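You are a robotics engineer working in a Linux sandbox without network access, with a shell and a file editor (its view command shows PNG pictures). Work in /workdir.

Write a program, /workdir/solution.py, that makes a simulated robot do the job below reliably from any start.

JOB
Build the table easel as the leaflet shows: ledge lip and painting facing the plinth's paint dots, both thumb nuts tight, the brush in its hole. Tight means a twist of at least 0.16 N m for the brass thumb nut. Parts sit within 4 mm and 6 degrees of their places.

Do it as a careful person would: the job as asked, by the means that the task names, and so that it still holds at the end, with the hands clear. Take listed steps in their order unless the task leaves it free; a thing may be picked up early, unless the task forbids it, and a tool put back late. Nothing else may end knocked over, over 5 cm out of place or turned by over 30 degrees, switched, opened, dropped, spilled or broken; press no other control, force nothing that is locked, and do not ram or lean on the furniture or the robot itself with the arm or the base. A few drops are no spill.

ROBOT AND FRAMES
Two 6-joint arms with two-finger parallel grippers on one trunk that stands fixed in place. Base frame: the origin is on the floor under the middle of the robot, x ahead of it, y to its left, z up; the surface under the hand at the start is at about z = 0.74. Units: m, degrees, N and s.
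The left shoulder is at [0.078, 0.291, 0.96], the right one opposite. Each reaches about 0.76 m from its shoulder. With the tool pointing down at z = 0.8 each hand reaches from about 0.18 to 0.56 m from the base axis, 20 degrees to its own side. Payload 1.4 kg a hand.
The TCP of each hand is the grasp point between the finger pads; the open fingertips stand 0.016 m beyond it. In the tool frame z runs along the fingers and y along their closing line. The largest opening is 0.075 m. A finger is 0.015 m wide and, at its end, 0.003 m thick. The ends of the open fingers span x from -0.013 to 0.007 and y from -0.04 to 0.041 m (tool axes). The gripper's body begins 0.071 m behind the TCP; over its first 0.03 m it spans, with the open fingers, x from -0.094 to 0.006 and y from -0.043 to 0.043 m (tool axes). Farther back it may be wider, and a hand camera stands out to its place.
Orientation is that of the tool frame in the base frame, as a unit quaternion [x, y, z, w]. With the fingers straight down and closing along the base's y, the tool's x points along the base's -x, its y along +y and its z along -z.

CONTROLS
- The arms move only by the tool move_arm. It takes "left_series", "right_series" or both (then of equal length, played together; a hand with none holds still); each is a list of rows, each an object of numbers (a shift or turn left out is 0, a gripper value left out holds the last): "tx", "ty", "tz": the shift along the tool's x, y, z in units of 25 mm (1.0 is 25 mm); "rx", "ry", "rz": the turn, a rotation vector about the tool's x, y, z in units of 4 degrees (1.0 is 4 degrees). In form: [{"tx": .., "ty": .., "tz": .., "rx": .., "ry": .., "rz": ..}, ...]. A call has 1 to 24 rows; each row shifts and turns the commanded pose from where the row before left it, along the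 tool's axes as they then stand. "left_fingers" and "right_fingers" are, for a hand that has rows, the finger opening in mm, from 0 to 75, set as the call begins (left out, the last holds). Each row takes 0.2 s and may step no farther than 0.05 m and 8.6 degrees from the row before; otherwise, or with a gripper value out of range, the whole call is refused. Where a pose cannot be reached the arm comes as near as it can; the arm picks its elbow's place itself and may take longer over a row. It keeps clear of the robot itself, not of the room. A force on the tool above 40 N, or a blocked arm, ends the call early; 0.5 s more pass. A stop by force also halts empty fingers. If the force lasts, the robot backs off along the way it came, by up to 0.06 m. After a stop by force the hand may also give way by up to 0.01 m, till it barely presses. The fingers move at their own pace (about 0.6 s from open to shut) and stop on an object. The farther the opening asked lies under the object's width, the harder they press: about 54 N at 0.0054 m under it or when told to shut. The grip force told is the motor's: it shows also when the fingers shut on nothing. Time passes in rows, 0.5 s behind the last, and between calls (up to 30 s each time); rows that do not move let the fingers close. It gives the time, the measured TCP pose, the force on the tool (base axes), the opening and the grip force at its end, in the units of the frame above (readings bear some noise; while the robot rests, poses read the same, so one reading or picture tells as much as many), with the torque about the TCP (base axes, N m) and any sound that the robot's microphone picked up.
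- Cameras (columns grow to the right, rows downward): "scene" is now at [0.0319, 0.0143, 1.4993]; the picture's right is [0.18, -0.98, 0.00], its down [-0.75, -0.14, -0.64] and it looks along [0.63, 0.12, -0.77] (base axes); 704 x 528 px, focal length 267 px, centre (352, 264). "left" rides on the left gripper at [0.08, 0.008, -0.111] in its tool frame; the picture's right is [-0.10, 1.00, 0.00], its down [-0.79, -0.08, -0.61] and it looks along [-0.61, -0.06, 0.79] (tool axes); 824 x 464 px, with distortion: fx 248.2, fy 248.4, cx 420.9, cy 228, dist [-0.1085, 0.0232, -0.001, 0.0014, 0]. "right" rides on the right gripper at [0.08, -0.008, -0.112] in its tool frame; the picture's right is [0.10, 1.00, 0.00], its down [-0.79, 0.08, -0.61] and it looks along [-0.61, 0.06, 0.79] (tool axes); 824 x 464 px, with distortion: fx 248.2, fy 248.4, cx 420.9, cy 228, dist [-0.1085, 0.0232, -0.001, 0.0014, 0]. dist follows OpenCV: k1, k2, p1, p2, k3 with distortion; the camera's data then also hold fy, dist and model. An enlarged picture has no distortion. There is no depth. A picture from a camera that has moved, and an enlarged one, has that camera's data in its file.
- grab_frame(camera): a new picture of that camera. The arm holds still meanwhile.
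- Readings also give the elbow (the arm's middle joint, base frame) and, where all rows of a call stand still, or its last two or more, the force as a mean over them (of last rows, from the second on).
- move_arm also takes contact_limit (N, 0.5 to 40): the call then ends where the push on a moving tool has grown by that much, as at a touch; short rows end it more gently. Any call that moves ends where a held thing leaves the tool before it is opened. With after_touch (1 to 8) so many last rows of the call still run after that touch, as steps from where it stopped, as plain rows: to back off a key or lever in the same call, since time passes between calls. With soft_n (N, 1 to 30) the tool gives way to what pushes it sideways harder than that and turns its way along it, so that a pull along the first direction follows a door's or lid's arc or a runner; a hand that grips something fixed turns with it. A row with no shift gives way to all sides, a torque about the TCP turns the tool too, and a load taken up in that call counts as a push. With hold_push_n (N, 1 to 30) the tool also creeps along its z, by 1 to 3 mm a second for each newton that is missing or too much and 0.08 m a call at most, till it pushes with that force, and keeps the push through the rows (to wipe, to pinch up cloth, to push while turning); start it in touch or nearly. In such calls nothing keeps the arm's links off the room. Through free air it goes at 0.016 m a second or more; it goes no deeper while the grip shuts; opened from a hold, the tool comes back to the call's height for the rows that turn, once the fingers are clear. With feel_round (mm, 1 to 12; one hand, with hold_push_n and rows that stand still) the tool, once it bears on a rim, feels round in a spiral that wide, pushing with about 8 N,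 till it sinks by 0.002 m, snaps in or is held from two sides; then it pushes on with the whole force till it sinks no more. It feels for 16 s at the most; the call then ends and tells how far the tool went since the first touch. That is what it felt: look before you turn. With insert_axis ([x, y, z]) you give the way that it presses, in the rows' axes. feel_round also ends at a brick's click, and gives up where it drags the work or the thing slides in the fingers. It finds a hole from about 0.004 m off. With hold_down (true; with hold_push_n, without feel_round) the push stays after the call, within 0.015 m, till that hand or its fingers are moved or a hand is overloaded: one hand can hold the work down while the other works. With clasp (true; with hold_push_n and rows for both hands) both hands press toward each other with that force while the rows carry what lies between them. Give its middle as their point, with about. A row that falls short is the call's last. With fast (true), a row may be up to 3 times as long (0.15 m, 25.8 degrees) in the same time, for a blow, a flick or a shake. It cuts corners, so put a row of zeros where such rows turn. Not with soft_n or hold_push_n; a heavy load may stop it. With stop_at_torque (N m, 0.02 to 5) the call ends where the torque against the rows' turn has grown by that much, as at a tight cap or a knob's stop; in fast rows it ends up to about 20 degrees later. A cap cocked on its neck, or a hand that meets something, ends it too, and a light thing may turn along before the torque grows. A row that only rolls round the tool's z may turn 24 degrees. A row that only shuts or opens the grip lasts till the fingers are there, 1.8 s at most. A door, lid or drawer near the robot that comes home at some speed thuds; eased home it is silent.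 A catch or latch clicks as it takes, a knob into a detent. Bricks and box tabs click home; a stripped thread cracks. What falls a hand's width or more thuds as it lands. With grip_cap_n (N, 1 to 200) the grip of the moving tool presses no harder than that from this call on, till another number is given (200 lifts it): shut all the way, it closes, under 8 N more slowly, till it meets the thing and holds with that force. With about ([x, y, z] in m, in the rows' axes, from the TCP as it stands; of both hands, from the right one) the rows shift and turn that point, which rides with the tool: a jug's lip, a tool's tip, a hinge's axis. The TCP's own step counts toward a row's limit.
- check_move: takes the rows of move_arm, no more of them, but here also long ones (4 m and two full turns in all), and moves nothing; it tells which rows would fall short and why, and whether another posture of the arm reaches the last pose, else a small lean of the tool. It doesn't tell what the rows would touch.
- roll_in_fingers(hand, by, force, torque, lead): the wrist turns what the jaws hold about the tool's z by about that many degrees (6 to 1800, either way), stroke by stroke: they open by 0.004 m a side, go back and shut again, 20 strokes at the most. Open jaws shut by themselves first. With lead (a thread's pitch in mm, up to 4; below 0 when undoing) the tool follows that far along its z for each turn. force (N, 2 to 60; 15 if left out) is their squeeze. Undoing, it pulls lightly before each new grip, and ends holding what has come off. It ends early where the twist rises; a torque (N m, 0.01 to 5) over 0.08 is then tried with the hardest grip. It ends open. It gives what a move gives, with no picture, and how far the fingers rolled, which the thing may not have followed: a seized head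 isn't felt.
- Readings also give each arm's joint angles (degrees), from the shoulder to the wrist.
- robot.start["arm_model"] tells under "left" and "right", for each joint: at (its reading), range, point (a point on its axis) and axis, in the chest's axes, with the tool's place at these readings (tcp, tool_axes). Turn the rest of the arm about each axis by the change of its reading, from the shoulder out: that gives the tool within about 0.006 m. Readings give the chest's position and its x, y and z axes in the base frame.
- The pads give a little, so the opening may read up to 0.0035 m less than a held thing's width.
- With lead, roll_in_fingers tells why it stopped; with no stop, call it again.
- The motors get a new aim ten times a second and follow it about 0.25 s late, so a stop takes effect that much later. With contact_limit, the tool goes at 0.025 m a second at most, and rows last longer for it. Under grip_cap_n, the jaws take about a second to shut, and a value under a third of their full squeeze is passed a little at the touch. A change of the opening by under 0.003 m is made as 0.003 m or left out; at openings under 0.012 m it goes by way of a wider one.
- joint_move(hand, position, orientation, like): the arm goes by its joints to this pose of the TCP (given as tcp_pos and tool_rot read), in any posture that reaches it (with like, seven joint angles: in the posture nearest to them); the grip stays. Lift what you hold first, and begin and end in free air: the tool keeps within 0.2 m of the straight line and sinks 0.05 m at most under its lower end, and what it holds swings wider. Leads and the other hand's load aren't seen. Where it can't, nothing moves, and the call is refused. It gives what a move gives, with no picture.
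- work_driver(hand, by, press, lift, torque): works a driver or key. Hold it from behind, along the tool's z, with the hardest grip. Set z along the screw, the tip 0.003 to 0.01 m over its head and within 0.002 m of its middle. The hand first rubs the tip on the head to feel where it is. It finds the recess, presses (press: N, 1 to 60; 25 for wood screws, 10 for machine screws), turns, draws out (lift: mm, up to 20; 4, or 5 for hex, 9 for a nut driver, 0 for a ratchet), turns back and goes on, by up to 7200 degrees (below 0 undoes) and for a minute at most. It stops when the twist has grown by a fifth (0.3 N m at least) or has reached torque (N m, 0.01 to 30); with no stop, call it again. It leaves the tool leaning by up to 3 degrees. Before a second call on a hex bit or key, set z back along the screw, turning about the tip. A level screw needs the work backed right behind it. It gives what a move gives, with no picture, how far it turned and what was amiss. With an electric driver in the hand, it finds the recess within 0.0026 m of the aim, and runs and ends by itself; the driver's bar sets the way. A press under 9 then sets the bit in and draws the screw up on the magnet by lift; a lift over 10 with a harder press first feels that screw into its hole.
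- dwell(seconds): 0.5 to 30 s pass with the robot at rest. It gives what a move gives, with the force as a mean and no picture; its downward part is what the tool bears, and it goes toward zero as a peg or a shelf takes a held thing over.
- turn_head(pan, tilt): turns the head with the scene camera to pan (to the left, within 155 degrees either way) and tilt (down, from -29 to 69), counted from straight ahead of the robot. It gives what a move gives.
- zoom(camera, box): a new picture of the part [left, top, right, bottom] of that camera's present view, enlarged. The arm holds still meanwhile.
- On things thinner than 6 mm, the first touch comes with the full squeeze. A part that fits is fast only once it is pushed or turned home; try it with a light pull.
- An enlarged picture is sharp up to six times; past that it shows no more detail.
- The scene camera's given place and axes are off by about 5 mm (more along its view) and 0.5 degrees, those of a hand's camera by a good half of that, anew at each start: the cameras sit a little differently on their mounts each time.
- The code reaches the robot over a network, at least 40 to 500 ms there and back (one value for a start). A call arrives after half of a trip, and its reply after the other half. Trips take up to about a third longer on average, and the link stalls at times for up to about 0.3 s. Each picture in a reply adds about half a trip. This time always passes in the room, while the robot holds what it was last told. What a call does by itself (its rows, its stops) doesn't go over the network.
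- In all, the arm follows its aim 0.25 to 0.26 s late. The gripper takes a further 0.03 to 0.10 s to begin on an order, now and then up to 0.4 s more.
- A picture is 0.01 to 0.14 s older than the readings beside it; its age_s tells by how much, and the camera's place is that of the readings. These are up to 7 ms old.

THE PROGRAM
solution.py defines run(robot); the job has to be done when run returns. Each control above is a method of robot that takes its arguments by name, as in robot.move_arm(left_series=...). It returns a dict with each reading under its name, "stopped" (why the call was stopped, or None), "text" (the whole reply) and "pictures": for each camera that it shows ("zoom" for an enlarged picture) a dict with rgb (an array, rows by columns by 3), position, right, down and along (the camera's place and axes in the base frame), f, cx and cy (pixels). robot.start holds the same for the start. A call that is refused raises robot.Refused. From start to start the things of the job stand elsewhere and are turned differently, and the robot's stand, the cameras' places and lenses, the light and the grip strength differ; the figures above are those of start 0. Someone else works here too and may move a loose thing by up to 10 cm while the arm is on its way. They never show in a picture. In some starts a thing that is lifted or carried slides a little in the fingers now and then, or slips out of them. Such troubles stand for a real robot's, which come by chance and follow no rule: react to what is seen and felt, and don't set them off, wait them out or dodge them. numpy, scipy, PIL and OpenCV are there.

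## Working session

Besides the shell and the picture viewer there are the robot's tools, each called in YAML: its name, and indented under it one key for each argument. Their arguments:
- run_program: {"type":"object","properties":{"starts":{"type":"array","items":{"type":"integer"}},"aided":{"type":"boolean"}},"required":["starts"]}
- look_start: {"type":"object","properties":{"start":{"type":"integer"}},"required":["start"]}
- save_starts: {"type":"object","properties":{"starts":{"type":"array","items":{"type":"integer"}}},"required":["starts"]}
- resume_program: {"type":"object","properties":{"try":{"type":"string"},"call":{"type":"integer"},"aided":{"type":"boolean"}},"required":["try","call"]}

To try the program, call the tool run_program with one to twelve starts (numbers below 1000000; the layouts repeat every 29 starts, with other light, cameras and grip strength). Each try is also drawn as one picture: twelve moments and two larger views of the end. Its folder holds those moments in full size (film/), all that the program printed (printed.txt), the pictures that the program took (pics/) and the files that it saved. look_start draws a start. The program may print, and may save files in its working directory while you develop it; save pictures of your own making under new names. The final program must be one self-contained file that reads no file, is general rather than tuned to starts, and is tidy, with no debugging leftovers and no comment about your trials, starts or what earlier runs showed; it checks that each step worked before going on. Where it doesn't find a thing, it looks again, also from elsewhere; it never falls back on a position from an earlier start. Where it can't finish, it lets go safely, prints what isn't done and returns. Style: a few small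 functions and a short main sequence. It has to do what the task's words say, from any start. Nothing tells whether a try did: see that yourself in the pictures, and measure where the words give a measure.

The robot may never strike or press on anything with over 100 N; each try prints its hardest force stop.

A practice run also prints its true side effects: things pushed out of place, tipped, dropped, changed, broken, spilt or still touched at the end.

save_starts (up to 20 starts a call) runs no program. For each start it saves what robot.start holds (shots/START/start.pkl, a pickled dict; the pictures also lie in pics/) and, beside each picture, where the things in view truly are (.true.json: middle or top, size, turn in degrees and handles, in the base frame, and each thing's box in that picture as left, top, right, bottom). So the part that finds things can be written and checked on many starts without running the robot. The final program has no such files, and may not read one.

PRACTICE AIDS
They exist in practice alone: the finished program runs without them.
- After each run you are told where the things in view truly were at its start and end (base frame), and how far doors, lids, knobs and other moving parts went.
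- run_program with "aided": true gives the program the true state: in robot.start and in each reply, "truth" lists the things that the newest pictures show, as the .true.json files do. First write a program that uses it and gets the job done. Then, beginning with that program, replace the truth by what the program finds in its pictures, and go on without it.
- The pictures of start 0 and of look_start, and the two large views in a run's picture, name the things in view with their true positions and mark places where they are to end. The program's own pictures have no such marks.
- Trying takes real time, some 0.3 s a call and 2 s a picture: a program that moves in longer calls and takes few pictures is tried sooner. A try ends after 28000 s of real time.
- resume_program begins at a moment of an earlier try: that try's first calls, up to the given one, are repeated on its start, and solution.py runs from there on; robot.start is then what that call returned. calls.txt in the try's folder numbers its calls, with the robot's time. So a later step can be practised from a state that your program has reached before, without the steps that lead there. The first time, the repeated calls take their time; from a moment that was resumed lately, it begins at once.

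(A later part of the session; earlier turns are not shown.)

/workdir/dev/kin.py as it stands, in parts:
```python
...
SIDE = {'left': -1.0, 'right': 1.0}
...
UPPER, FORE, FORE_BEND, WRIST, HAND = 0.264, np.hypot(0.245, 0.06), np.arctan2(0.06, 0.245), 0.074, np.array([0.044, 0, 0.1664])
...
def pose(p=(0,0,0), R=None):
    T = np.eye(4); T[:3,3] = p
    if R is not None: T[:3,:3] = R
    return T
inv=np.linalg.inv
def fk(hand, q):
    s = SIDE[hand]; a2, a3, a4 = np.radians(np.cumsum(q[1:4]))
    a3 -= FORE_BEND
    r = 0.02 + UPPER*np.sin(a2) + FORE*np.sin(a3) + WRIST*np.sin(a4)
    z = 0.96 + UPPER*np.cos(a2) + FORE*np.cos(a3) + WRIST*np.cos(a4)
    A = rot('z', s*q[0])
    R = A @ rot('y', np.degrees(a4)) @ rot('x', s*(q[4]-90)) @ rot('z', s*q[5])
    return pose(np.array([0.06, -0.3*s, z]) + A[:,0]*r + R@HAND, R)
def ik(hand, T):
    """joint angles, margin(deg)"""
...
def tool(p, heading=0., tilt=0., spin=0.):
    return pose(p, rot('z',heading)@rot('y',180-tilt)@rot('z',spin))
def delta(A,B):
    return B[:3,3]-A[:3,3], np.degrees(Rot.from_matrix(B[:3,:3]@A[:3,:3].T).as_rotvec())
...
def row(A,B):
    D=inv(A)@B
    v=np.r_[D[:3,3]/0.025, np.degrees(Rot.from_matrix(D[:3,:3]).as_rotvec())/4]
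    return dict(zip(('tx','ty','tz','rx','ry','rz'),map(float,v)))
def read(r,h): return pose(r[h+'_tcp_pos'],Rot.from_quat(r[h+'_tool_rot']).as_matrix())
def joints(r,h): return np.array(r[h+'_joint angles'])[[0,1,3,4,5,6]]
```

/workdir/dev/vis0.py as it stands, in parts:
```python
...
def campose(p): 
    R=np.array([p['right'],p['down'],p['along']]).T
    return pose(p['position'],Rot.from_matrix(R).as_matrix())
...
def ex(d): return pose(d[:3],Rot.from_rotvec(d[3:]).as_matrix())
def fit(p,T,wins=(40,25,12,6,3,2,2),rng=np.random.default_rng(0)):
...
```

View /tmp/m.png

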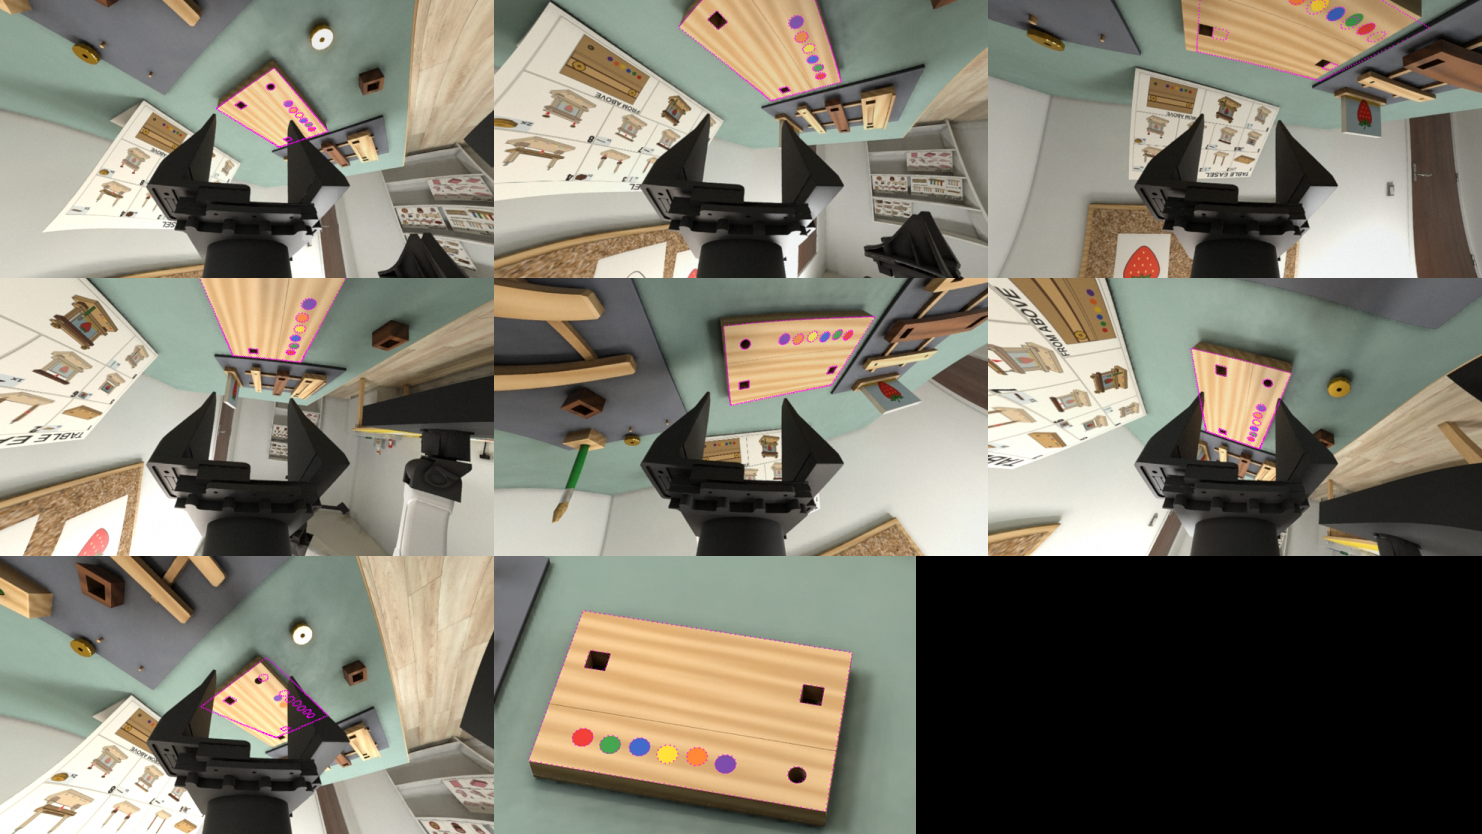

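```bash
cd /workdir/dev; cat > exp2.py <<'E'
import pickle,time,os
np.set_printoptions(precision=2,suppress=True,linewidth=170)
class A:
    def __init__(s,robot,h): s.robot=robot; s.h=h; s.r=robot.start; s.cmd=read(s.r,h)
    def send(s,path,tag='',fingers=None,**kw):
        rows=[];T=s.cmd
        for P in path: rows.append(row(T,P));T=P
        if fingers is not None: kw[s.h+'_fingers']=fingers
        s.r=s.robot.move_arm(**{s.h+'_series':rows},**kw); s.cmd=T
        d,w=delta(T,read(s.r,s.h))
        m=[s.r[k] for k in s.r if 'reach' in k]
        if tag or m or s.r['stopped']: print(tag,s.r['time_s'],'err',d*1000,'dq',ik(s.h,read(s.r,s.h))[0]-ik(s.h,T)[0],'F',s.r[s.h+'_ft_force'],s.r['stopped'] or '',m or '')
    def go(s,T,tag='',step=0.03,**kw):
        d,w=delta(s.cmd,T); n=int(max(np.linalg.norm(d)/step,np.linalg.norm(w)/7))+1
        qa,qb=ik(s.h,s.cmd)[0],ik(s.h,T)[0];n=int(n*1.2)+1
        path=[fk(s.h,qa+(qb-qa)*(i+1)/n) for i in range(n)]
        for i in range(0,n,24): s.send(path[i:i+24],tag,**kw)
    def dither(s,mode):
        q=ik(s.h,s.cmd)[0];a=np.array([.6,1.3,-1.3,1.3,.6,.8])
        if mode==0: k=[(-1)**i*v for i,v in enumerate(np.linspace(1.6,.3,14))]
        if mode==1: k=np.repeat([(-1)**i*v for i,v in enumerate(np.linspace(1.2,.3,10))],2)
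        if mode==2: k=[(-1)**i*v for i,v in enumerate(np.linspace(2.2,.6,22))]
        s.send([fk(s.h,q+a*v) for v in k]+[s.cmd],'dith%d'%mode)
def run(robot):
    t0=time.time();print(t0)
    pl=[t for t in robot.start['truth'] if 'plinth' in t['name']][0]['centre'];pl=np.array(pl)
    arms={h:A(robot,h) for h in SIDE};rng=np.random.default_rng(1);log=[]
    park={h:tool([0.3,-0.5*SIDE[h],1.02],-25*SIDE[h],15) for h in SIDE}
    for h in SIDE: arms[h].go(park[h])
    for h in SIDE:
        a=arms[h];n=0
        while n<18:
            T=tool([pl[0]+rng.uniform(-.2,.03),pl[1]+rng.uniform(-.2,.2),rng.uniform(.9,1.02)],rng.uniform(-90,90),rng.uniform(-10,50),rng.uniform(-30,30))
            if ik(h,T)[1]<6: continue
            C=T@pose([.08,0,-.1115],np.array([[0,1,0],[-.791,0,-.612],[-.612,0,.791]]).T)
            c=(inv(C)@np.r_[pl,1])[:3]
            if not(c[2]>.1 and abs(c[0]/c[2])<1 and -.55<c[1]/c[2]<-.15 and C[2,3]>.92): continue
            a.go(T,'go')
            if n%2: a.dither(n//2%3)
            r=robot.grab_frame(camera=h);n+=1
            log.append((h,a.cmd,{k:v for k,v in a.r.items() if k!='truth'},r['pictures'][h]))
        a.go(park[h])
    pickle.dump((pl,log),open('log.pkl','wb'))
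    R=arms['right'];x=pl[0]-.1
    R.go(tool([x,pl[1]-.03,0.88],30,10),fingers=0);R.go(tool([x,pl[1]-.03,0.765],30,10),'pre')
    for i in range(6):
        P=R.cmd.copy();P[0,3]+=0.01;R.go(P,'push',step=0.004)
    P=R.cmd.copy();P[0,3]-=0.05;P[2,3]+=.1;R.go(P,'up')
    print(time.time()-t0)
E
cat kin.py exp2.py > ../solution.py
```

```text
(no output)
```

run_program:
  starts: [1,4,6]
  aided: true

```text
start 1: the program ran to its end; ended at 240 s after 103 calls; force stops 0; side effects: none; picture: runs/005_start1/film.png
truly, at the start (base frame, m): easel upright middle [0.375, -0.308, 0.764], turned -89.0 degrees; square spacer middle [0.353, -0.036, 0.752], turned 79.0 degrees; easel upright middle [0.435, -0.308, 0.764], turned -89.0 degrees; square spacer middle [0.505, -0.325, 0.76], turned -90.0 degrees; easel ledge middle [0.349, 0.312, 0.766], turned -93.0 degrees; painted canvas middle [0.575, 0.3, 0.798], turned -93.0 degrees; grooved clamp bar middle [0.43, 0.308, 0.764], turned -93.0 degrees; top rail middle [0.499, 0.304, 0.761], turned -93.0 degrees; chubby brush middle [0.575, -0.365, 0.815], turned -90.0 degrees; brass thumb nut middle [0.455, -0.151, 0.747], turned 18.0 degrees; brass thumb nut middle [0.662, -0.326, 0.747], turned 98.0 degrees; easel plinth middle [0.475, -0.005, 0.753], turned -90.0 degrees; ledge board middle [0.445, 0.307, 0.751], turned -93.0 degrees; upright board middle [0.455, -0.305, 0.755], turned -90.0 degrees
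truly, at the end (base frame, m): easel upright middle [0.375, -0.308, 0.764], turned -89.0 degrees; square spacer middle [0.351, -0.036, 0.752], turned 80.0 degrees; easel upright middle [0.435, -0.308, 0.764], turned -89.0 degrees; square spacer middle [0.505, -0.325, 0.76], turned -90.0 degrees; easel ledge middle [0.349, 0.312, 0.766], turned -93.0 degrees; painted canvas middle [0.575, 0.3, 0.798], turned -93.0 degrees; grooved clamp bar middle [0.43, 0.308, 0.764], turned -93.0 degrees; top rail middle [0.499, 0.304, 0.761], turned -93.0 degrees; brass thumb nut middle [0.455, -0.151, 0.747], turned 18.0 degrees; brass thumb nut middle [0.662, -0.326, 0.747], turned 98.0 degrees; easel plinth middle [0.481, -0.005, 0.753], turned -89.0 degrees; upright board middle [0.455, -0.305, 0.755], turned -90.0 degrees; ledge board middle [0.445, 0.307, 0.751], turned -93.0 degrees; easel leaflet middle [0.768, 0.012, 0.873], turned -87.0 degrees
rr [-3.34 -5.04  1.24] dq [-0.24 -0.94  0.77  0.69 -0.75 -0.49] F [-2.1, -4.7, -1.5]  
go 159.6 err [-0.33 -0.82 -5.46] dq [ 0.02  0.53  0.63 -0.36  0.22  0.17] F [0.8, 1.6, -0.6]  
dith0 163.3 err [-0.33 -1.12  0.34] dq [-0.13 -0.2   0.18  0.02 -0.04 -0.03] F [-0.1, 0.8, 0.2]  
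go 165.8 err [ 1.74 -0.4   1.56] dq [ 0.1   0.84 -1.25  1.07  0.45 -0.59] F [2.3, 1.3, 1.6]  
go 167.8 err [-2.24 -4.24  0.72] dq [-0.42 -0.57  0.28  0.86 -0.58 -0.45] F [-2.0, -1.7, -2.2]  
dith1 172.7 err [-0.04 -1.14  1.02] dq [-0.06 -0.16 -0.08  0.32  0.12  0.02] F [1.0, 0.6, -0.1]  
go 175.6 err [-2.4  -0.26  1.3 ] dq [-0.09 -1.07  1.2  -0.71 -0.67 -0.75] F [-2.9, -0.4, -1.9]  
go 178.3 err [-0.42 -1.8   7.72] dq [-0.32 -1.   -0.29  0.66 -0.56 -0.51] F [1.6, 0.4, 2.2]  
dith2 183.7 err [ 0.48 -0.1   0.12] dq [-0.06 -0.02  0.02 -0.11 -0.01 -0.11] F [-1.9, -2.4, -1.7]  
go 186.4 err [-1.06 -0.41  4.21] dq [ 0.15 -1.15  1.11 -0.65  0.42  0.45] F [-6.3, -5.8, -2.6]  
go 189.5 err [-0.   -0.64 -3.67] dq [ 0.13  0.52 -0.11  0.04  0.7   0.51] F [5.4, 1.1, 0.8]  
dith0 193.2 err [-0.5  -0.44  0.53] dq [-0.09 -0.07 -0.01  0.18 -0.15 -0.06] F [-3.0, -0.2, -1.0]  
go 196.6 err [ 1.56 -2.5   0.14] dq [-0.34  0.37 -0.53  0.47  0.43  0.47] F [1.0, 0.8, -0.3]  
go 201.9 err [-1.04 -0.74  0.02] dq [-0.28 -0.8   0.78 -0.56 -0.45 -0.11] F [-0.4, -1.1, -1.1]  
dith1 206.8 err [-0.44 -0.54  0.42] dq [-0.05  0.01 -0.11  0.28 -0.02 -0.04] F [-1.1, -0.5, -0.3]  
go 209.7 err [-2. -0.  0.] dq [ 0.26 -0.71  0.79 -0.41  0.4   0.56] F [-2.6, -1.4, -1.4]  
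go 212.6 err [1.33 0.88 6.74] dq [ 0.31 -0.68 -0.72  0.62  0.7   0.6 ] F [1.8, 0.5, 2.2]  
dith2 217.9 err [-0.47 -0.02  0.74] dq [-0.01 -0.05 -0.14  0.33 -0.05 -0.03] F [0.6, 1.1, 0.6]  
pre 229.1 err [1.5 3.3 8.1] dq [ 0.02 -0.92 -0.47  0.69 -0.49  0.03] F [0.9, -0.3, 1.1]  
push 230.6 err [-0.8  1.9  4. ] dq [ 0.07 -0.82  0.46 -0.2  -0.4   0.41] F [-3.4, -1.0, 0.8]  
push 232.2 err [-2.9  1.8  3.9] dq [ 0.27 -0.79  0.46  0.2  -0.32  0.38] F [-3.7, -1.6, 0.2]  
push 233.7 err [-12.6   1.1   4.4] dq [ 0.66 -1.03  0.85  1.71 -1.09  0.54] F [-5.7, -1.9, 1.2]  
push 235.2 err [-21.9   1.    5. ] dq [ 0.95 -0.79  0.42  3.96 -2.11  0.81] F [-7.8, -1.7, 2.3]  
push 236.8 err [-29.9   0.7   5.7] dq [ 1.17 -0.87  0.59  5.36 -3.01  0.82] F [-9.5, -2.0, 3.3]  
push 238.3 err [-34.8  -0.4   7.4] dq [ 1.23 -1.28  1.06  6.14 -3.38  0.77] F [-8.8, -1.5, 2.8]  
up 240.1 err [ 3.3  2.5 -3.8] dq [-0.19  1.24 -1.14 -0.03 -0.5  -0.28] F [4.7, 2.1, 0.0]  
189.2373046875

start 4: the program ran to its end; ended at 171 s after 105 calls; force stops 0; side effects: none; picture: runs/005_start4/film.png
truly, at the start (base frame, m): easel upright middle [0.325, -0.158, 0.764], turned -44.0 degrees; square spacer middle [0.231, 0.124, 0.752], turned 46.0 degrees; easel upright middle [0.385, -0.158, 0.764], turned -44.0 degrees; square spacer middle [0.455, -0.175, 0.76], turned -90.0 degrees; easel ledge middle [0.302, 0.449, 0.766], turned -95.0 degrees; painted canvas middle [0.529, 0.43, 0.798], turned -95.0 degrees; grooved clamp bar middle [0.383, 0.443, 0.764], turned -95.0 degrees; top rail middle [0.453, 0.437, 0.761], turned -95.0 degrees; chubby brush middle [0.525, -0.215, 0.815], turned -90.0 degrees; brass thumb nut middle [0.267, -0.161, 0.755], turned -115.0 degrees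; brass thumb nut middle [0.623, -0.21, 0.747], turned 130.0 degrees; easel plinth middle [0.425, 0.145, 0.753], turned -90.0 degrees; upright board middle [0.405, -0.155, 0.755], turned -90.0 degrees; ledge board middle [0.398, 0.441, 0.751], turned -95.0 degrees
truly, at the end (base frame, m): easel upright middle [0.325, -0.158, 0.764], turned -44.0 degrees; square spacer middle [0.231, 0.124, 0.752], turned 46.0 degrees; easel upright middle [0.385, -0.158, 0.764], turned -44.0 degrees; square spacer middle [0.455, -0.175, 0.76], turned -90.0 degrees; easel ledge middle [0.302, 0.449, 0.766], turned -95.0 degrees; painted canvas middle [0.529, 0.43, 0.798], turned -95.0 degrees; grooved clamp bar middle [0.383, 0.443, 0.764], turned -95.0 degrees; top rail middle [0.453, 0.437, 0.761], turned -95.0 degrees; chubby brush middle [0.525, -0.215, 0.815], turned -90.0 degrees; brass thumb nut middle [0.267, -0.161, 0.755], turned -115.0 degrees; brass thumb nut middle [0.623, -0.21, 0.747], turned 130.0 degrees; ledge board middle [0.398, 0.441, 0.751], turned -95.0 degrees
18.9   109.24] dq [-85.07   7.8  -37.41  67.96  12.58  21.29] F [2.3, -0.2, 1.1]  ['row 1 (row 1: joint 4 at its end (1 is at the shoulder); short by 0.014 m and 5.0 degrees)']
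go 142.1 err [  17.76 -438.14   90.22] dq [-96.4  -13.64  -2.    19.8  -20.1  -97.77] F [1.6, 0.0, 1.8]  ['row 1 (row 1: joint 4 at its end (1 is at the shoulder); short by 0.004 m and 6.0 degrees)']
dith1 143.0 err [  17.76 -438.14   90.22] dq [-96.4  -13.64  -2.    19.8  -20.1  -97.77] F [2.3, -0.7, 0.8]  ['row 1 (row 1: joint 4 at its end (1 is at the shoulder); short by 0.003 m and 1.0 degrees)']
go 144.1 err [ -46.3 -396.5   12.4] dq [-80.18  -9.91  10.28  16.4   -3.7  -41.47] F [1.5, -0.1, 1.7]  ['row 1 (row 1: joint 4 at its end (1 is at the shoulder); short by 0.011 m and 5.0 degrees)']
go 146.4 err [ -59.67 -436.92   66.94] dq [-71.46 -13.75  -7.71  52.86  -0.08 -28.71] F [-0.3, 2.2, 0.5] stopped in row 8 (right hand): the arm was blocked (forearm on something outside); the commanded pose is now the measured one 
dith2 151.7 err [ -59.47 -434.52   63.54] dq [-71.05 -12.91  -7.81  53.24  -0.07 -28.54] F [1.1, 1.9, 0.2]  
 153.2 err [ -7.9  81.4 -24.1] dq [  5.2   -0.59   7.21   8.62 -18.1  -28.49] F [2.2, -0.2, 1.8] stopped in row 4 (right hand): the arm was blocked (forearm on something outside); the commanded pose is now the measured one 
 159.6 err [-294.6  -21.4  142.1] dq [ 35.57 -43.99  39.74 -10.79  -1.26   5.86] F [0.5, -4.6, -2.9]  ["row 1 (row 1: the arm would meet the robot's body; short by 0.007 m and 0.0 degrees)"]
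pre 160.5 err [-294.6  -21.2  257.4] dq [ 35.62 -48.42  21.74  11.59  -1.14   5.88] F [1.2, -3.0, -1.8]  ["row 1 (row 1: the arm would meet the robot's body; short by 0.024 m and 0.0 degrees)"]
push 161.9 err [-298.7  -15.4  259.3] dq [ 35.68 -49.1   23.41  10.25  -1.09   6.32] F [-0.6, -2.6, -1.8]  
push 163.4 err [-299.2   -9.9  259.8] dq [ 35.23 -49.66  25.28   8.93  -1.26   5.92] F [0.1, -3.0, -2.1]  
push 164.9 err [-300.5   -5.6  261.7] dq [ 34.84 -50.64  27.53   7.63  -1.53   5.76] F [-0.3, -4.6, -3.0]  
push 166.3 err [-302.     0.   262.7] dq [ 34.41 -51.46  29.96   6.09  -2.06   5.31] F [-0.6, -2.7, -1.8]  
push 167.8 err [-304.     4.8  263.1] dq [ 34.11 -53.    33.8    3.81  -2.41   5.11] F [-0.4, -3.2, -1.9]  
push 169.2 err [-304.9    9.5  263.9] dq [ 33.66 -55.43  39.39   0.69  -2.78   4.92] F [-0.6, -3.6, -2.9]  
up 170.9 err [-292.5  -38.2  246.9] dq [ 34.69 -40.46  10.56  15.69  -1.66   5.13] F [0.3, -2.2, -3.1]  
159.03937315940857

start 6: the program ran to its end; ended at 259 s after 105 calls; force stops 0; side effects: none; picture: runs/005_start6/film.png
truly, at the start (base frame, m): easel upright middle [0.325, -0.208, 0.764], turned -101.0 degrees; square spacer middle [0.623, -0.35, 0.752], turned 97.0 degrees; easel upright middle [0.385, -0.208, 0.764], turned -101.0 degrees; square spacer middle [0.429, -0.21, 0.76], turned 51.0 degrees; easel ledge middle [0.3, 0.382, 0.766], turned -94.0 degrees; painted canvas middle [0.526, 0.366, 0.798], turned -94.0 degrees; grooved clamp bar middle [0.367, 0.389, 0.764], turned 85.0 degrees; top rail middle [0.45, 0.371, 0.761], turned -94.0 degrees; chubby brush middle [0.525, -0.265, 0.815], turned -90.0 degrees; brass thumb nut middle [0.554, -0.032, 0.747], turned 63.0 degrees; brass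 thumb nut middle [0.572, -0.283, 0.752], turned -97.0 degrees; ledge board middle [0.395, 0.375, 0.751], turned -94.0 degrees; upright board middle [0.405, -0.205, 0.755], turned -90.0 degrees; easel plinth middle [0.425, 0.095, 0.753], turned -90.0 degrees
truly, at the end (base frame, m): easel upright middle [0.325, -0.208, 0.764], turned -101.0 degrees; square spacer middle [0.623, -0.35, 0.752], turned 97.0 degrees; easel upright middle [0.385, -0.208, 0.764], turned -101.0 degrees; square spacer middle [0.429, -0.21, 0.76], turned 51.0 degrees; easel ledge middle [0.3, 0.382, 0.766], turned -94.0 degrees; painted canvas middle [0.526, 0.366, 0.798], turned -94.0 degrees; grooved clamp bar middle [0.367, 0.389, 0.764], turned 85.0 degrees; top rail middle [0.45, 0.371, 0.761], turned -94.0 degrees; chubby brush middle [0.525, -0.265, 0.815], turned -90.0 degrees; brass thumb nut middle [0.554, -0.032, 0.747], turned 63.0 degrees; brass thumb nut middle [0.572, -0.283, 0.752], turned -97.0 degrees; easel plinth middle [0.428, 0.095, 0.753], turned -90.0 degrees; upright board middle [0.405, -0.205, 0.755], turned -90.0 degrees; ledge board middle [0.395, 0.375, 0.751], turned -94.0 degrees; easel leaflet middle [0.749, 0.056, 0.873], turned -93.0 degrees
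  1.87 -0.82] dq [ 0.25  0.59 -0.48 -0.33  0.68  0.48] F [1.6, 2.0, -0.3]  
go 169.3 err [ 0.53 -1.41  4.94] dq [-0.27 -0.61 -0.2   0.33 -0.46 -0.58] F [-0.3, -0.2, 1.3]  
dith0 173.2 err [ 0.03 -0.61 -0.56] dq [-0.07  0.05 -0.02  0.18 -0.08  0.11] F [-0.6, 0.9, 0.3]  
go 176.8 err [2.39 0.39 3.33] dq [ 0.15 -0.87  0.3  -0.84  0.62 -0.58] F [1.3, 0.5, 1.4]  
go 181.4 err [-0.59  0.57 -1.71] dq [ 0.23  0.69 -0.72  0.81  0.34  0.17] F [3.5, 1.6, 1.1]  
dith1 186.5 err [-0.69 -0.53 -2.11] dq [ 0.05 -0.01  0.47 -0.35  0.13 -0.11] F [0.4, 0.4, -1.1]  
go 188.8 err [ 4.21  0.14 -1.31] dq [-0.14  0.75 -0.63 -0.1   0.64  0.23] F [1.8, 0.8, -0.5]  
go 192.8 err [-1.14  0.16  3.34] dq [-0.02 -0.41 -0.12  0.25 -0.51 -0.23] F [-1.7, -6.7, -1.5]  
dith2 198.2 err [-1.24 -0.54 -1.86] dq [ 0.09 -0.21  0.75 -0.48 -0.08 -0.13] F [0.2, -0.6, -0.2]  
go 202.2 err [ 0.49 -0.91 -9.78] dq [ 0.08  0.61  1.19 -0.79  0.61  0.22] F [3.8, 1.7, 1.1]  
go 205.1 err [ 0.97  4.08 -1.66] dq [-0.04  0.65 -0.66 -0.28 -0.68 -0.08] F [2.8, 3.6, 1.1]  
dith0 208.9 err [-0.53  0.28 -0.96] dq [ 0.05  0.18 -0.02  0.07 -0.09 -0.01] F [0.5, -0.4, 0.1]  
go 211.7 err [-0.26  1.6   0.16] dq [ 0.22  0.56 -0.65  0.45 -0.1  -0.43] F [2.0, 3.4, 1.5]  
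go 214.1 err [-5.04 -5.74  0.22] dq [ 0.07 -0.91  0.83  0.93 -0.32  0.51] F [-2.3, -3.6, -0.6]  
dith1 219.1 err [-1.44 -0.14 -0.38] dq [ 0.21 -0.    0.03  0.16  0.14  0.13] F [-1.0, 0.2, -0.4]  
go 222.4 err [-1.7   2.44  0.8 ] dq [ 0.33 -0.16  0.07 -0.16 -0.31 -0.4 ] F [-2.9, -2.6, -2.6]  
go 225.4 err [-2.32 -0.    4.02] dq [ 0.08 -0.71  0.23  0.09 -0.46 -0.11] F [-2.4, -4.3, -1.4]  
dith2 230.8 err [-0.22 -0.6  -0.38] dq [-0.01  0.16 -0.23  0.33 -0.01 -0.23] F [-0.9, -3.4, -1.0]  
pre 246.9 err [-0.2  3.5  9.1] dq [ 0.15 -0.87 -0.63  0.96 -0.35  0.03] F [-0.1, -1.4, 0.9]  
push 248.5 err [-3.1  0.5  4.5] dq [ 0.25 -0.94  0.69  0.12 -0.19  0.34] F [-3.3, -3.9, 0.5]  
push 250.2 err [-3.5  2.2  3.5] dq [ 0.46 -0.78  0.63 -0.16 -0.03  0.43] F [-0.2, -0.1, -0.4]  
push 252.0 err [-5.4  0.9  3.5] dq [ 0.55 -0.99  1.06 -0.05  0.03  0.42] F [-4.3, -4.2, -0.8]  
push 253.6 err [-14.4   0.8   4.3] dq [ 0.94 -1.05  1.05  1.4  -1.18  0.48] F [-5.4, -3.1, 0.6]  
push 255.2 err [-24.    0.9   5.5] dq [ 1.43 -1.25  1.26  2.77 -2.18  0.83] F [-7.3, -3.0, 1.9]  
push 256.9 err [-31.1   0.9   6.8] dq [ 1.64 -1.3   1.21  4.05 -3.31  0.78] F [-8.2, -3.7, 2.2]  
up 258.7 err [-1.5 -1.2 -4.8] dq [-0.09 -0.15  1.38 -1.12 -0.48 -0.3 ] F [4.3, 4.6, -0.1]  
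212.66626644134521
```

```bash
cd /workdir/runs; ls; for d in $(ls | tail -3); do head -1 $d/printed.txt; tail -1 $d/printed.txt; done; cat $(ls | tail -3)/printed.txt 2>/dev/null | grep -B1 dith | grep -v '^--' | sed 's/  */ /g' | cut -c1-110 | head -36
```

```text
001_start0
003_start0
004_start0
005_start1
005_start4
005_start6
1798309045.2225013
189.2373046875
1798309045.597983
159.03937315940857
1798309047.944288
212.66626644134521
go 10.7 err [1.64 1.34 0.75] dq [-1.01 0.2 -0.46 0.15 -0.71 -0.95] F [2.1, -1.1, 1.4] 
dith0 14.5 err [ 0.24 0.34 -0.75] dq [-0.06 -0.02 0.2 -0.26 0.06 -0.28] F [-0.6, 1.0, -0.5] 
go 21.9 err [-1.64 -0.6 0.24] dq [ 0.08 -0.51 0.68 -0.59 -0.35 0.23] F [-2.1, 3.9, -0.7] 
dith1 26.9 err [-0.64 -0.8 -0.16] dq [ 0.21 -0.06 0.12 -0.21 0.16 0.07] F [0.7, -0.8, -0.2] 
go 34.8 err [-0.81 0.25 -2.28] dq [0.22 0.41 0.03 0.12 0.51 0.53] F [1.6, -1.5, 0.6] 
dith2 40.2 err [-0.11 0.15 -1.18] dq [ 0.06 -0.11 0.41 -0.4 0.15 0.01] F [0.3, -0.3, -0.4] 
go 48.9 err [-1.99 1.68 0.69] dq [-0.22 -0.85 1.17 -0.67 -0.25 -0.57] F [-4.0, 1.7, -0.6] 
dith0 52.7 err [ 0.21 0.88 -2.31] dq [-0.04 -0. 0.48 -0.47 0.19 0.22] F [1.1, 0.0, 0.4] 
go 59.9 err [-2.28 1.97 0.58] dq [-0.04 -0.84 1.04 -0.31 -0.37 0.72] F [-1.3, 4.6, -1.1] 
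dith1 64.9 err [-0.08 0.17 -2.62] dq [ 0.08 0.26 0.24 -0.25 0.18 0.04] F [0.5, -0.4, -0.1] 
go 73.1 err [ 1.83 -1.34 -4.25] dq [-0.15 0.81 -0.21 -0.59 -0.35 0.63] F [1.9, 0.4, -0.5] 
dith2 78.5 err [-0.47 1.06 -0.65] dq [-0.06 0.03 0.16 -0.02 0.12 0.23] F [-1.6, 1.6, -0.4] 
go 87.6 err [-0.81 2.46 -0.25] dq [-0.11 -0.73 0.87 -0.44 0.41 0.55] F [-2.2, 1.6, -0.8] 
dith0 91.4 err [-2.01 0.86 -1.65] dq [ 0.18 -0.28 0.71 -0.2 0.07 -0.01] F [-2.0, 1.7, -2.3] 
go 98.5 err [-1.21 -3.58 -0.96] dq [ 0.46 0.85 -0.68 0.27 -0.3 -0.21] F [0.9, -1.7, 0.5] 
dith1 103.6 err [-0.41 -0.58 -1.36] dq [ 0.23 0.11 0.21 -0.27 0.17 -0.01] F [-0.8, 1.4, -0.9] 
go 112.7 err [-5.33 -1.27 0.93] dq [ 0.52 -0.46 0.49 0.37 -0.13 -0.02] F [-1.2, 1.1, -0.4] 
dith2 118.2 err [-0.53 0.63 -2.17] dq [ 0.02 -0.22 0.82 -0.59 0.15 0.17] F [1.0, 0.6, -1.1] 
go 131.9 err [-0.22 2.14 -2.13] dq [ 0.37 0.6 -0.32 -0.13 0.54 0.45] F [1.9, 3.9, 1.1] 
dith0 135.7 err [-0.32 -0.26 0.07] dq [-0.01 -0.13 0.16 -0.07 -0.12 -0.13] F [0.4, 2.0, 0.4] 
go 143.0 err [-1.2 0.47 -1.8 ] dq [ 0.37 0.73 -0.6 0.8 0.56 0.48] F [1.6, 2.7, 1.4] 
dith1 148.0 err [-0.5 -0.33 -1.8 ] dq [-0.02 -0.15 0.61 -0.5 -0.13 -0.17] F [-0.2, -0.2, -0.2] 
go 154.2 err [-1.57 -2.27 0.22] dq [ 0.21 -1.24 1.91 -1.27 0.36 0.03] F [-2.7, -4.5, -1.6] 
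dith2 159.6 err [-0.47 -2.37 -1.68] dq [-0.1 -0.37 0.89 -0.37 -0.1 -0.08] F [-0.3, 0.4, -1.0] 
go 169.3 err [ 0.53 -1.41 4.94] dq [-0.27 -0.61 -0.2 0.33 -0.46 -0.58] F [-0.3, -0.2, 1.3] 
dith0 173.2 err [ 0.03 -0.61 -0.56] dq [-0.07 0.05 -0.02 0.18 -0.08 0.11] F [-0.6, 0.9, 0.3] 
go 181.4 err [-0.59 0.57 -1.71] dq [ 0.23 0.69 -0.72 0.81 0.34 0.17] F [3.5, 1.6, 1.1] 
dith1 186.5 err [-0.69 -0.53 -2.11] dq [ 0.05 -0.01 0.47 -0.35 0.13 -0.11] F [0.4, 0.4, -1.1] 
go 192.8 err [-1.14 0.16 3.34] dq [-0.02 -0.41 -0.12 0.25 -0.51 -0.23] F [-1.7, -6.7, -1.5] 
dith2 198.2 err [-1.24 -0.54 -1.86] dq [ 0.09 -0.21 0.75 -0.48 -0.08 -0.13] F [0.2, -0.6, -0.2] 
go 205.1 err [ 0.97 4.08 -1.66] dq [-0.04 0.65 -0.66 -0.28 -0.68 -0.08] F [2.8, 3.6, 1.1] 
dith0 208.9 err [-0.53 0.28 -0.96] dq [ 0.05 0.18 -0.02 0.07 -0.09 -0.01] F [0.5, -0.4, 0.1] 
go 214.1 err [-5.04 -5.74 0.22] dq [ 0.07 -0.91 0.83 0.93 -0.32 0.51] F [-2.3, -3.6, -0.6] 
dith1 219.1 err [-1.44 -0.14 -0.38] dq [ 0.21 -0. 0.03 0.16 0.14 0.13] F [-1.0, 0.2, -0.4] 
go 225.4 err [-2.32 -0. 4.02] dq [ 0.08 -0.71 0.23 0.09 -0.46 -0.11] F [-2.4, -4.3, -1.4] 
dith2 230.8 err [-0.22 -0.6 -0.38] dq [-0.01 0.16 -0.23 0.33 -0.01 -0.23] F [-0.9, -3.4, -1.0] 
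```

```bash
cd /workdir/runs; grep -n -m3 -B2 -E "row" 005_start4/printed.txt | sed 's/  */ /g' | cut -c1-330; echo; for s in 1 6; do grep row 005_start$s/printed.txt | head -3| sed 's/  */ /g' | cut -c1-330; done; sed -n 1,12p 005_start4/printed.txt | sed 's/  */ /g' | cut -c1-130; sed -n 1,12p 005_start4/calls.txt | tr '\n' ';'
```

```text
27-go 102.9 err [-0.6 3.96 0.1 ] dq [-0.39 -0.98 1.2 -0.49 0.24 0.35] F [-1.9, 2.2, -1.4] 
28-dith2 108.2 err [-0.6 0.96 -0.6 ] dq [-0.08 -0.27 0.49 -0.25 -0.1 -0.22] F [-0.5, 0.1, 0.5] 
29:go 113.8 err [ -18.68 -508.63 77.69] dq [-94.53 -26.42 18.03 20.56 -22.48 -44.14] F [-1.2, 2.3, -1.6] stopped in row 3 (right hand): the arm was blocked; the commanded pose is now the measured one 
30-go 114.8 err [ 30.76 -491.69 97.94] dq [-93.28 -37.48 25.67 20.06 -25.13 -41.82] F [0.4, -0.2, -0.1] 
31:go 116.9 err [ 16.68 -469.16 88.47] dq [-93.18 -30.72 20.6 24.34 -14.28 -29.79] F [0.4, 1.0, -0.2] ['row 6 (row 6: joint 4 at its end (1 is at the shoulder); short by 0.004 m and 4.0 degrees)']
32-dith0 120.5 err [ 16.98 -469.36 88.47] dq [-93.31 -30.62 20.51 24.4 -14.51 -30.16] F [-0.8, 0.4, -0.7] 
33:go 123.0 err [ -96.7 -433.43 64.4 ] dq [-84.59 -20.32 12.62 27.66 -16.91 -41.39] F [2.9, 2.1, 0.2] stopped in row 8 (right hand): the arm was blocked (forearm on something outside); the commanded pose is now the measured one 

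1798309045.597983
go 8.5 err [3.48 1.35 0.91] dq [-0.57 -0.03 -0.25 -0.61 -0.39 -0.87] F [2.7, 0.2, 1.7] 
go 10.8 err [ 0.74 -0.46 0.05] dq [-0.51 -0. -0.09 -0.37 -0.64 -1.03] F [0.9, 0.7, 0.7] 
dith0 14.5 err [-0.36 0.34 -0.15] dq [-0.06 -0.07 0.07 0.03 -0.07 -0.03] F [0.2, 0.3, 0.4] 
go 17.6 err [-5.4 -0.37 -0.38] dq [ 0.25 -0.54 0.57 0.63 0.38 0.5 ] F [-2.3, -0.3, -1.0] 
go 21.0 err [-2.64 6.4 -0.46] dq [-0.42 -0.9 1.28 0.17 -0.49 -0.81] F [-1.8, 3.2, -1.2] 
dith1 25.9 err [-0.84 1.4 -0.86] dq [0.04 0.05 0.14 0.22 0.15 0.07] F [0.3, -1.3, -0.1] 
go 29.0 err [-1.61 0.76 1.15] dq [ 0.18 -0.49 0.4 -0.02 0.34 -0.43] F [-3.4, 0.9, -0.3] 
go 31.3 err [-2.74 0.05 2.27] dq [ 0.2 -0.66 0.57 0.04 0.16 -0.44] F [-6.1, 2.6, -2.3] 
dith2 36.5 err [-0.84 0.95 -0.63] dq [-0.06 0.06 0.06 0.16 0.01 -0.36] F [-3.0, 1.7, -0.6] 
go 41.4 err [-0.21 -0.25 -1.08] dq [ 0.18 0.29 -0.08 0.12 0.26 0.1 ] F [1.2, -1.0, 1.3] 
go 44.0 err [5.52 2.81 1.6 ] dq [ 0.04 0.68 -0.63 -0.81 0.29 -0.2 ] F [1.5, -0.8, 1.3] 
1 3.8 s move_arm;2 5.9 s move_arm;3 8.5 s move_arm;4 8.7 s grab_frame;5 10.8 s move_arm;6 14.5 s move_arm;7 14.6 s grab_frame;8 17.6 s move_arm;9 17.7 s grab_frame;10 21.0 s move_arm;11 25.9 s move_arm;12 26.0 s grab_frame;
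```

View /workdir/runs/005_start4/film.png

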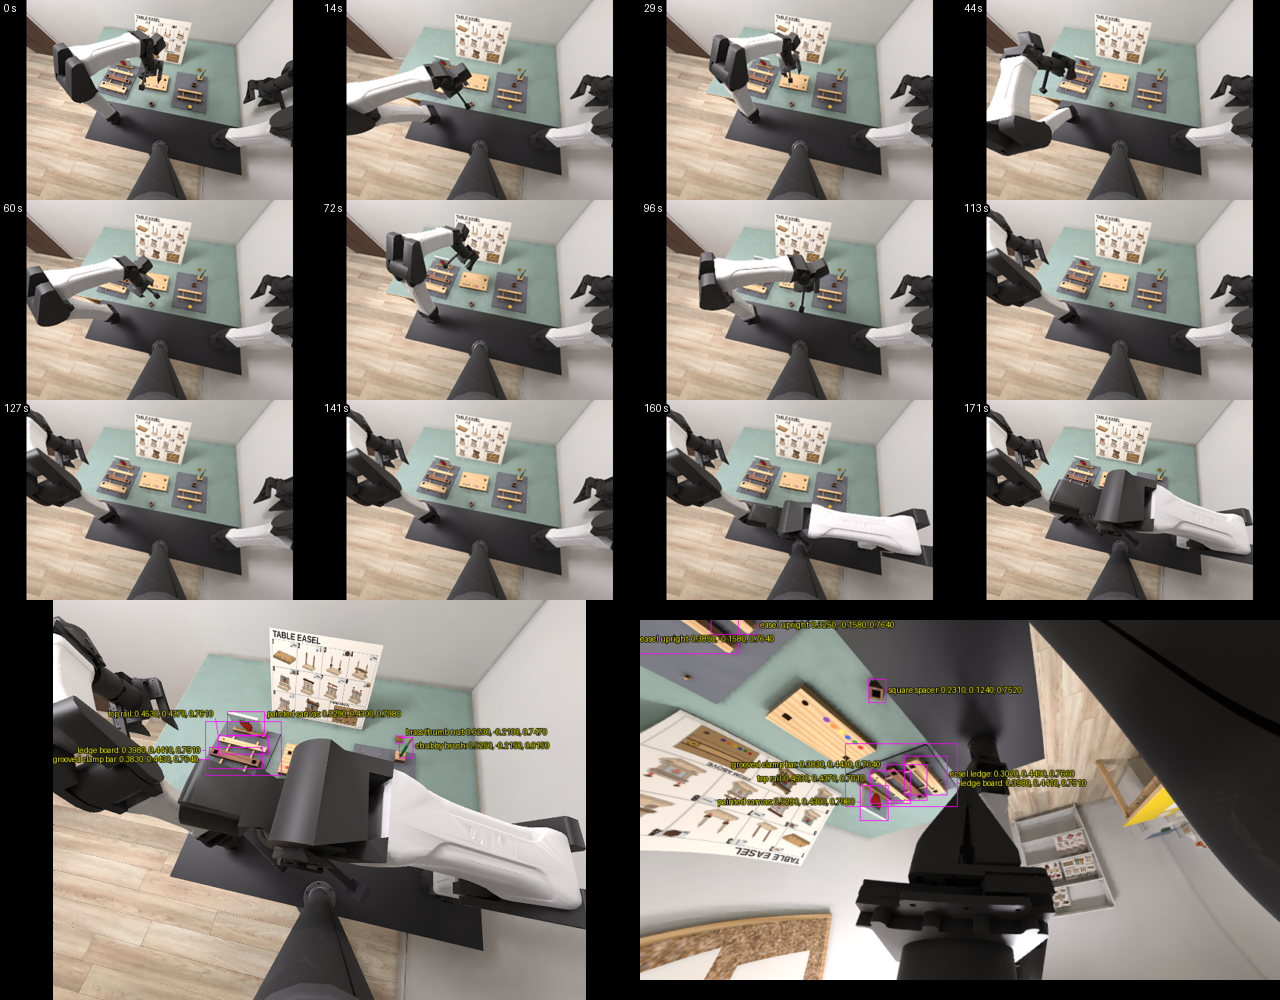

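```bash
cd /workdir/dev; cat > t.py <<'E'
from vis0 import *
from scipy.optimize import least_squares
CAM={h:pose([.0804,-SIDE[h]*.0078,-.1115],Rot.from_matrix(np.array([[SIDE[h]*.0975,.9952,0],[-.7868,SIDE[h]*.0771,-.6123],[-.6094,SIDE[h]*.0597,.7906]]).T).as_matrix()) for h in SIDE}
out={}
for s in (1,6,4):
  pl,log=pickle.load(open(f'../runs/005_start{s}/log.pkl','rb'));T0=pose(pl+[0,0,.013])
  for h in SIDE:
    if s==4 and h=='right':continue
    L=[l for l in log if l[0]==h];res=[None]*len(L);E=np.eye(4)
    for rep in range(3):
      for i,(_,cmd,r,p) in enumerate(L):
        if res[i] is not None: continue
        C=campose(p)
        if rep:
            j=min([j for j in range(len(L)) if res[j] is not None],key=lambda j:np.linalg.norm(joints(L[j][2],h)[:4]-joints(r,h)[:4]))
            d,w=delta(res[j][1],res[j][2]);Cg=pose(C[:3,3]+d,Rot.from_rotvec(np.radians(w)).as_matrix()@C[:3,:3]);Ti=C@inv(Cg)@T0
        T,a,b,m=fit(p,Ti if rep else T0,(25,12,6,3,2,2) if rep else (40,40,25,12,6,3,2,2))
        if a>.72*b and a>130: res[i]=(ik(h,C@inv(CAM[h]))[0],C,T0@inv(T)@C,ik(h,cmd)[0],i%2,a)
    out[s,h]=[r for r in res if r is not None];print(s,h,len(out[s,h]))
pickle.dump((CAM,out),open('cal.pkl','wb'))
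E
python3 t.py; cat > t2.py <<'E'
from vis0 import *
from scipy.optimize import least_squares
CAM,out=pickle.load(open('cal.pkl','rb'))
def grav(q):
    a=np.radians(np.cumsum(q[1:4]));a[1]-=FORE_BEND;s=np.sin(a);cb=np.sin(np.radians(q[4]))
    t4=s[2]*(.074*1.1+.08*cb*.8);t3=t4+.252*s[1]*1.8;t2=t3+.264*s[0]*3.3
    return np.array([0,t2,t3,t4,np.cos(np.radians(q[4]))*np.cos(a[2])*.08,0])
for (s,h),R in out.items():
  for name,mask in (('off',[1]*6+[0]*15),('off+cam',[1]*12+[0]*9),('+grav',[1]*15+[0]*6),('+base',[1]*21)):
    mask=np.array(mask,bool);sig=np.r_[[3]*6,[.003]*3,[.01]*3,[2]*3,[.005]*3,[.02]*3]
    def f(z,full=False):
        x=np.zeros(21);x[mask]=z*sig[mask];e=[]
        for q,C,Ct,qc,di,a in R:
            M=ex(x[15:21])@fk(h,q+x[:6]+grav(q)*np.r_[0,x[12:15],0,0])@CAM[h]@ex(x[6:12])
            d,w=delta(M@inv(CAM[h]),Ct@inv(CAM[h]));e.append(np.r_[d*1000,w*4])
        return (np.array(e),x) if full else np.r_[np.ravel(e),z]
    z=least_squares(f,np.zeros(mask.sum()),loss='soft_l1').x;e,x=f(z,1)
    print(s,h,name,'rms',np.sqrt((e**2).mean(0))/[1,1,1,4,4,4],'off',x[:6],'cam',x[6:9]*1000,np.degrees(x[9:12]),x[12:15],x[15:18]*1000,np.degrees(x[18:]))
E
python3 t2.py | sed 's/  */ /g'
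```

```text
1 left 18
1 right 18
6 left 18
6 right 16
4 left 17
1 left off rms [0.86 1.2 2.42 0.22 0.31 0.2 ] off [ 0.04 -0.64 1.25 -1.69 -0.96 2.41] cam [0. 0. 0.] [0. 0. 0.] [0. 0. 0.] [0. 0. 0.] [0. 0. 0.]
1 left off+cam rms [0.97 1.01 2.31 0.2 0.23 0.19] off [-0.03 -0.59 1.63 -2.13 -1.15 2.3 ] cam [-0.59 1.46 -1.19] [-0.12 0.24 0.15] [0. 0. 0.] [0. 0. 0.] [0. 0. 0.]
1 left +grav rms [0.89 0.98 1.81 0.19 0.2 0.19] off [-0.06 -1.43 2.41 -2.11 -1.19 2.28] cam [-0.87 1.49 -1.12] [-0.1 0.26 0.19] [ 0.91 -1.59 0.06] [0. 0. 0.] [0. 0. 0.]
1 left +base rms [0.6 0.74 0.39 0.08 0.06 0.13] off [-1.08 0.29 0.05 -1.7 -1.92 1.92] cam [-0.17 1.96 0.99] [0.04 0.09 0.02] [0.35 0.18 0.43] [ 3.76 10.32 -3.2 ] [ 0.51 -0.75 -0.44]
1 right off rms [1.78 3.18 2.29 0.3 0.32 0.22] off [ 0.11 -1.81 1.43 -0.53 -0.82 0.04] cam [0. 0. 0.] [0. 0. 0.] [0. 0. 0.] [0. 0. 0.] [0. 0. 0.]
1 right off+cam rms [1.32 0.72 1.89 0.26 0.17 0.17] off [-0.2 -1.12 1.67 -1.54 -1.11 -0.08] cam [ 2.39 2.44 -5.8 ] [ 0.18 -0.14 -0.34] [0. 0. 0.] [0. 0. 0.] [0. 0. 0.]
1 right +grav rms [1.23 0.81 1.37 0.24 0.18 0.18] off [-0.2 -1.74 0.26 -1.5 -1.07 -0.08] cam [ 2.41 2.09 -5.29] [ 0.18 -0.08 -0.29] [0.79 2.79 1.37] [0. 0. 0.] [0. 0. 0.]
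1 right +base rms [0.6 0.62 0.63 0.13 0.12 0.15] off [-0.96 -0.33 -0.35 -0.68 -1.58 -0.01] cam [ 2.05 2.74 -4.21] [ 0.28 0. -0.18] [0.4 0.65 1.97] [ 4.75 -8.87 -5.92] [-0.31 -0.71 0.62]
6 left off rms [1.38 1.26 1.41 0.37 0.22 0.17] off [ 0.69 0.76 -0.37 0.06 1.16 -0.11] cam [0. 0. 0.] [0. 0. 0.] [0. 0. 0.] [0. 0. 0.] [0. 0. 0.]
6 left off+cam rms [1.07 0.65 1.45 0.31 0.21 0.17] off [ 0.55 0.49 0.03 -0.12 1. -0.14] cam [-1.69 0.96 0.32] [-0. 0.11 0.26] [0. 0. 0.] [0. 0. 0.] [0. 0. 0.]
6 left +grav rms [1.02 0.65 1.4 0.28 0.22 0.17] off [ 0.55 0.25 -0.1 -0.11 0.98 -0.15] cam [-1.72 0.85 0.49] [-0.01 0.13 0.29] [0.33 0.27 1.37] [0. 0. 0.] [0. 0. 0.]
6 left +base rms [0.64 0.66 0.54 0.16 0.13 0.13] off [-1.18 0.71 -0.12 -0.2 0.49 -0.59] cam [-1.14 0.63 1.15] [0.12 0. 0.14] [0.26 0.75 1.74] [ 7.7 2.67 -1.47] [ 0.22 -0.87 -1.23]
6 right off rms [2.15 2.86 2.38 0.4 0.65 0.17] off [ 2.23 -2.38 3.72 -5.04 1.56 3.47] cam [0. 0. 0.] [0. 0. 0.] [0. 0. 0.] [0. 0. 0.] [0. 0. 0.]
6 right off+cam rms [1.48 3. 2.53 0.36 0.35 0.17] off [ 2.19 -2.7 3.75 -4.89 1.2 3.32] cam [ 1.83 -1.24 1.8 ] [-0.08 -0.54 -0.46] [0. 0. 0.] [0. 0. 0.] [0. 0. 0.]
6 right +grav rms [1.16 3.16 1.16 0.37 0.35 0.16] off [ 2.29 -4.74 4. -4.73 1.34 3.44] cam [ 1.57 -1.75 2.88] [ 0.01 -0.43 -0.35] [ 2.21 -0.53 0.36] [0. 0. 0.] [0. 0. 0.]
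6 right +base rms [0.9 0.64 0.75 0.16 0.13 0.14] off [ 1.32 -1.35 1.01 -4.31 0.76 1.87] cam [0.52 0.15 3.58] [ 0.22 -0.05 -0.02] [0.51 0.23 0.38] [-2.99 -2.87 -3.29] [-0.18 -0.5 -0.82]
4 left off rms [ 5.13 20.15 9.62 0.4 0.64 0.23] off [ 0.7 -6.98 8.9 -9.95 -0.01 4.42] cam [0. 0. 0.] [0. 0. 0.] [0. 0. 0.] [0. 0. 0.] [0. 0. 0.]
4 left off+cam rms [ 4.94 20.44 8.26 0.46 0.62 0.23] off [ 1.12 -5.58 10.89 -13.28 0.16 4.61] cam [ 2.11 11.11 -11.29] [-0.07 0.11 -0.21] [0. 0. 0.] [0. 0. 0.] [0. 0. 0.]
4 left +grav rms [ 4.77 20.39 5.45 0.48 0.93 0.23] off [ 1.02 -7.64 10.94 -12.18 -0.04 4.52] cam [ 1.86 10.31 -10.1 ] [-0.09 0.24 -0.1 ] [ 3.31 -1.91 0.84] [0. 0. 0.] [0. 0. 0.]
4 left +base rms [ 1.44 20.95 5.06 0.38 0.57 0.21] off [ 2.77 -0.19 -0.25 -7.81 -0.49 3.78] cam [ 1.46 -1.21 6.02] [ 0.13 0.01 -0.25] [0.15 0.86 0.08] [-7.68 9.73 -1.02] [ 0.27 -0.62 2.7 ]
```

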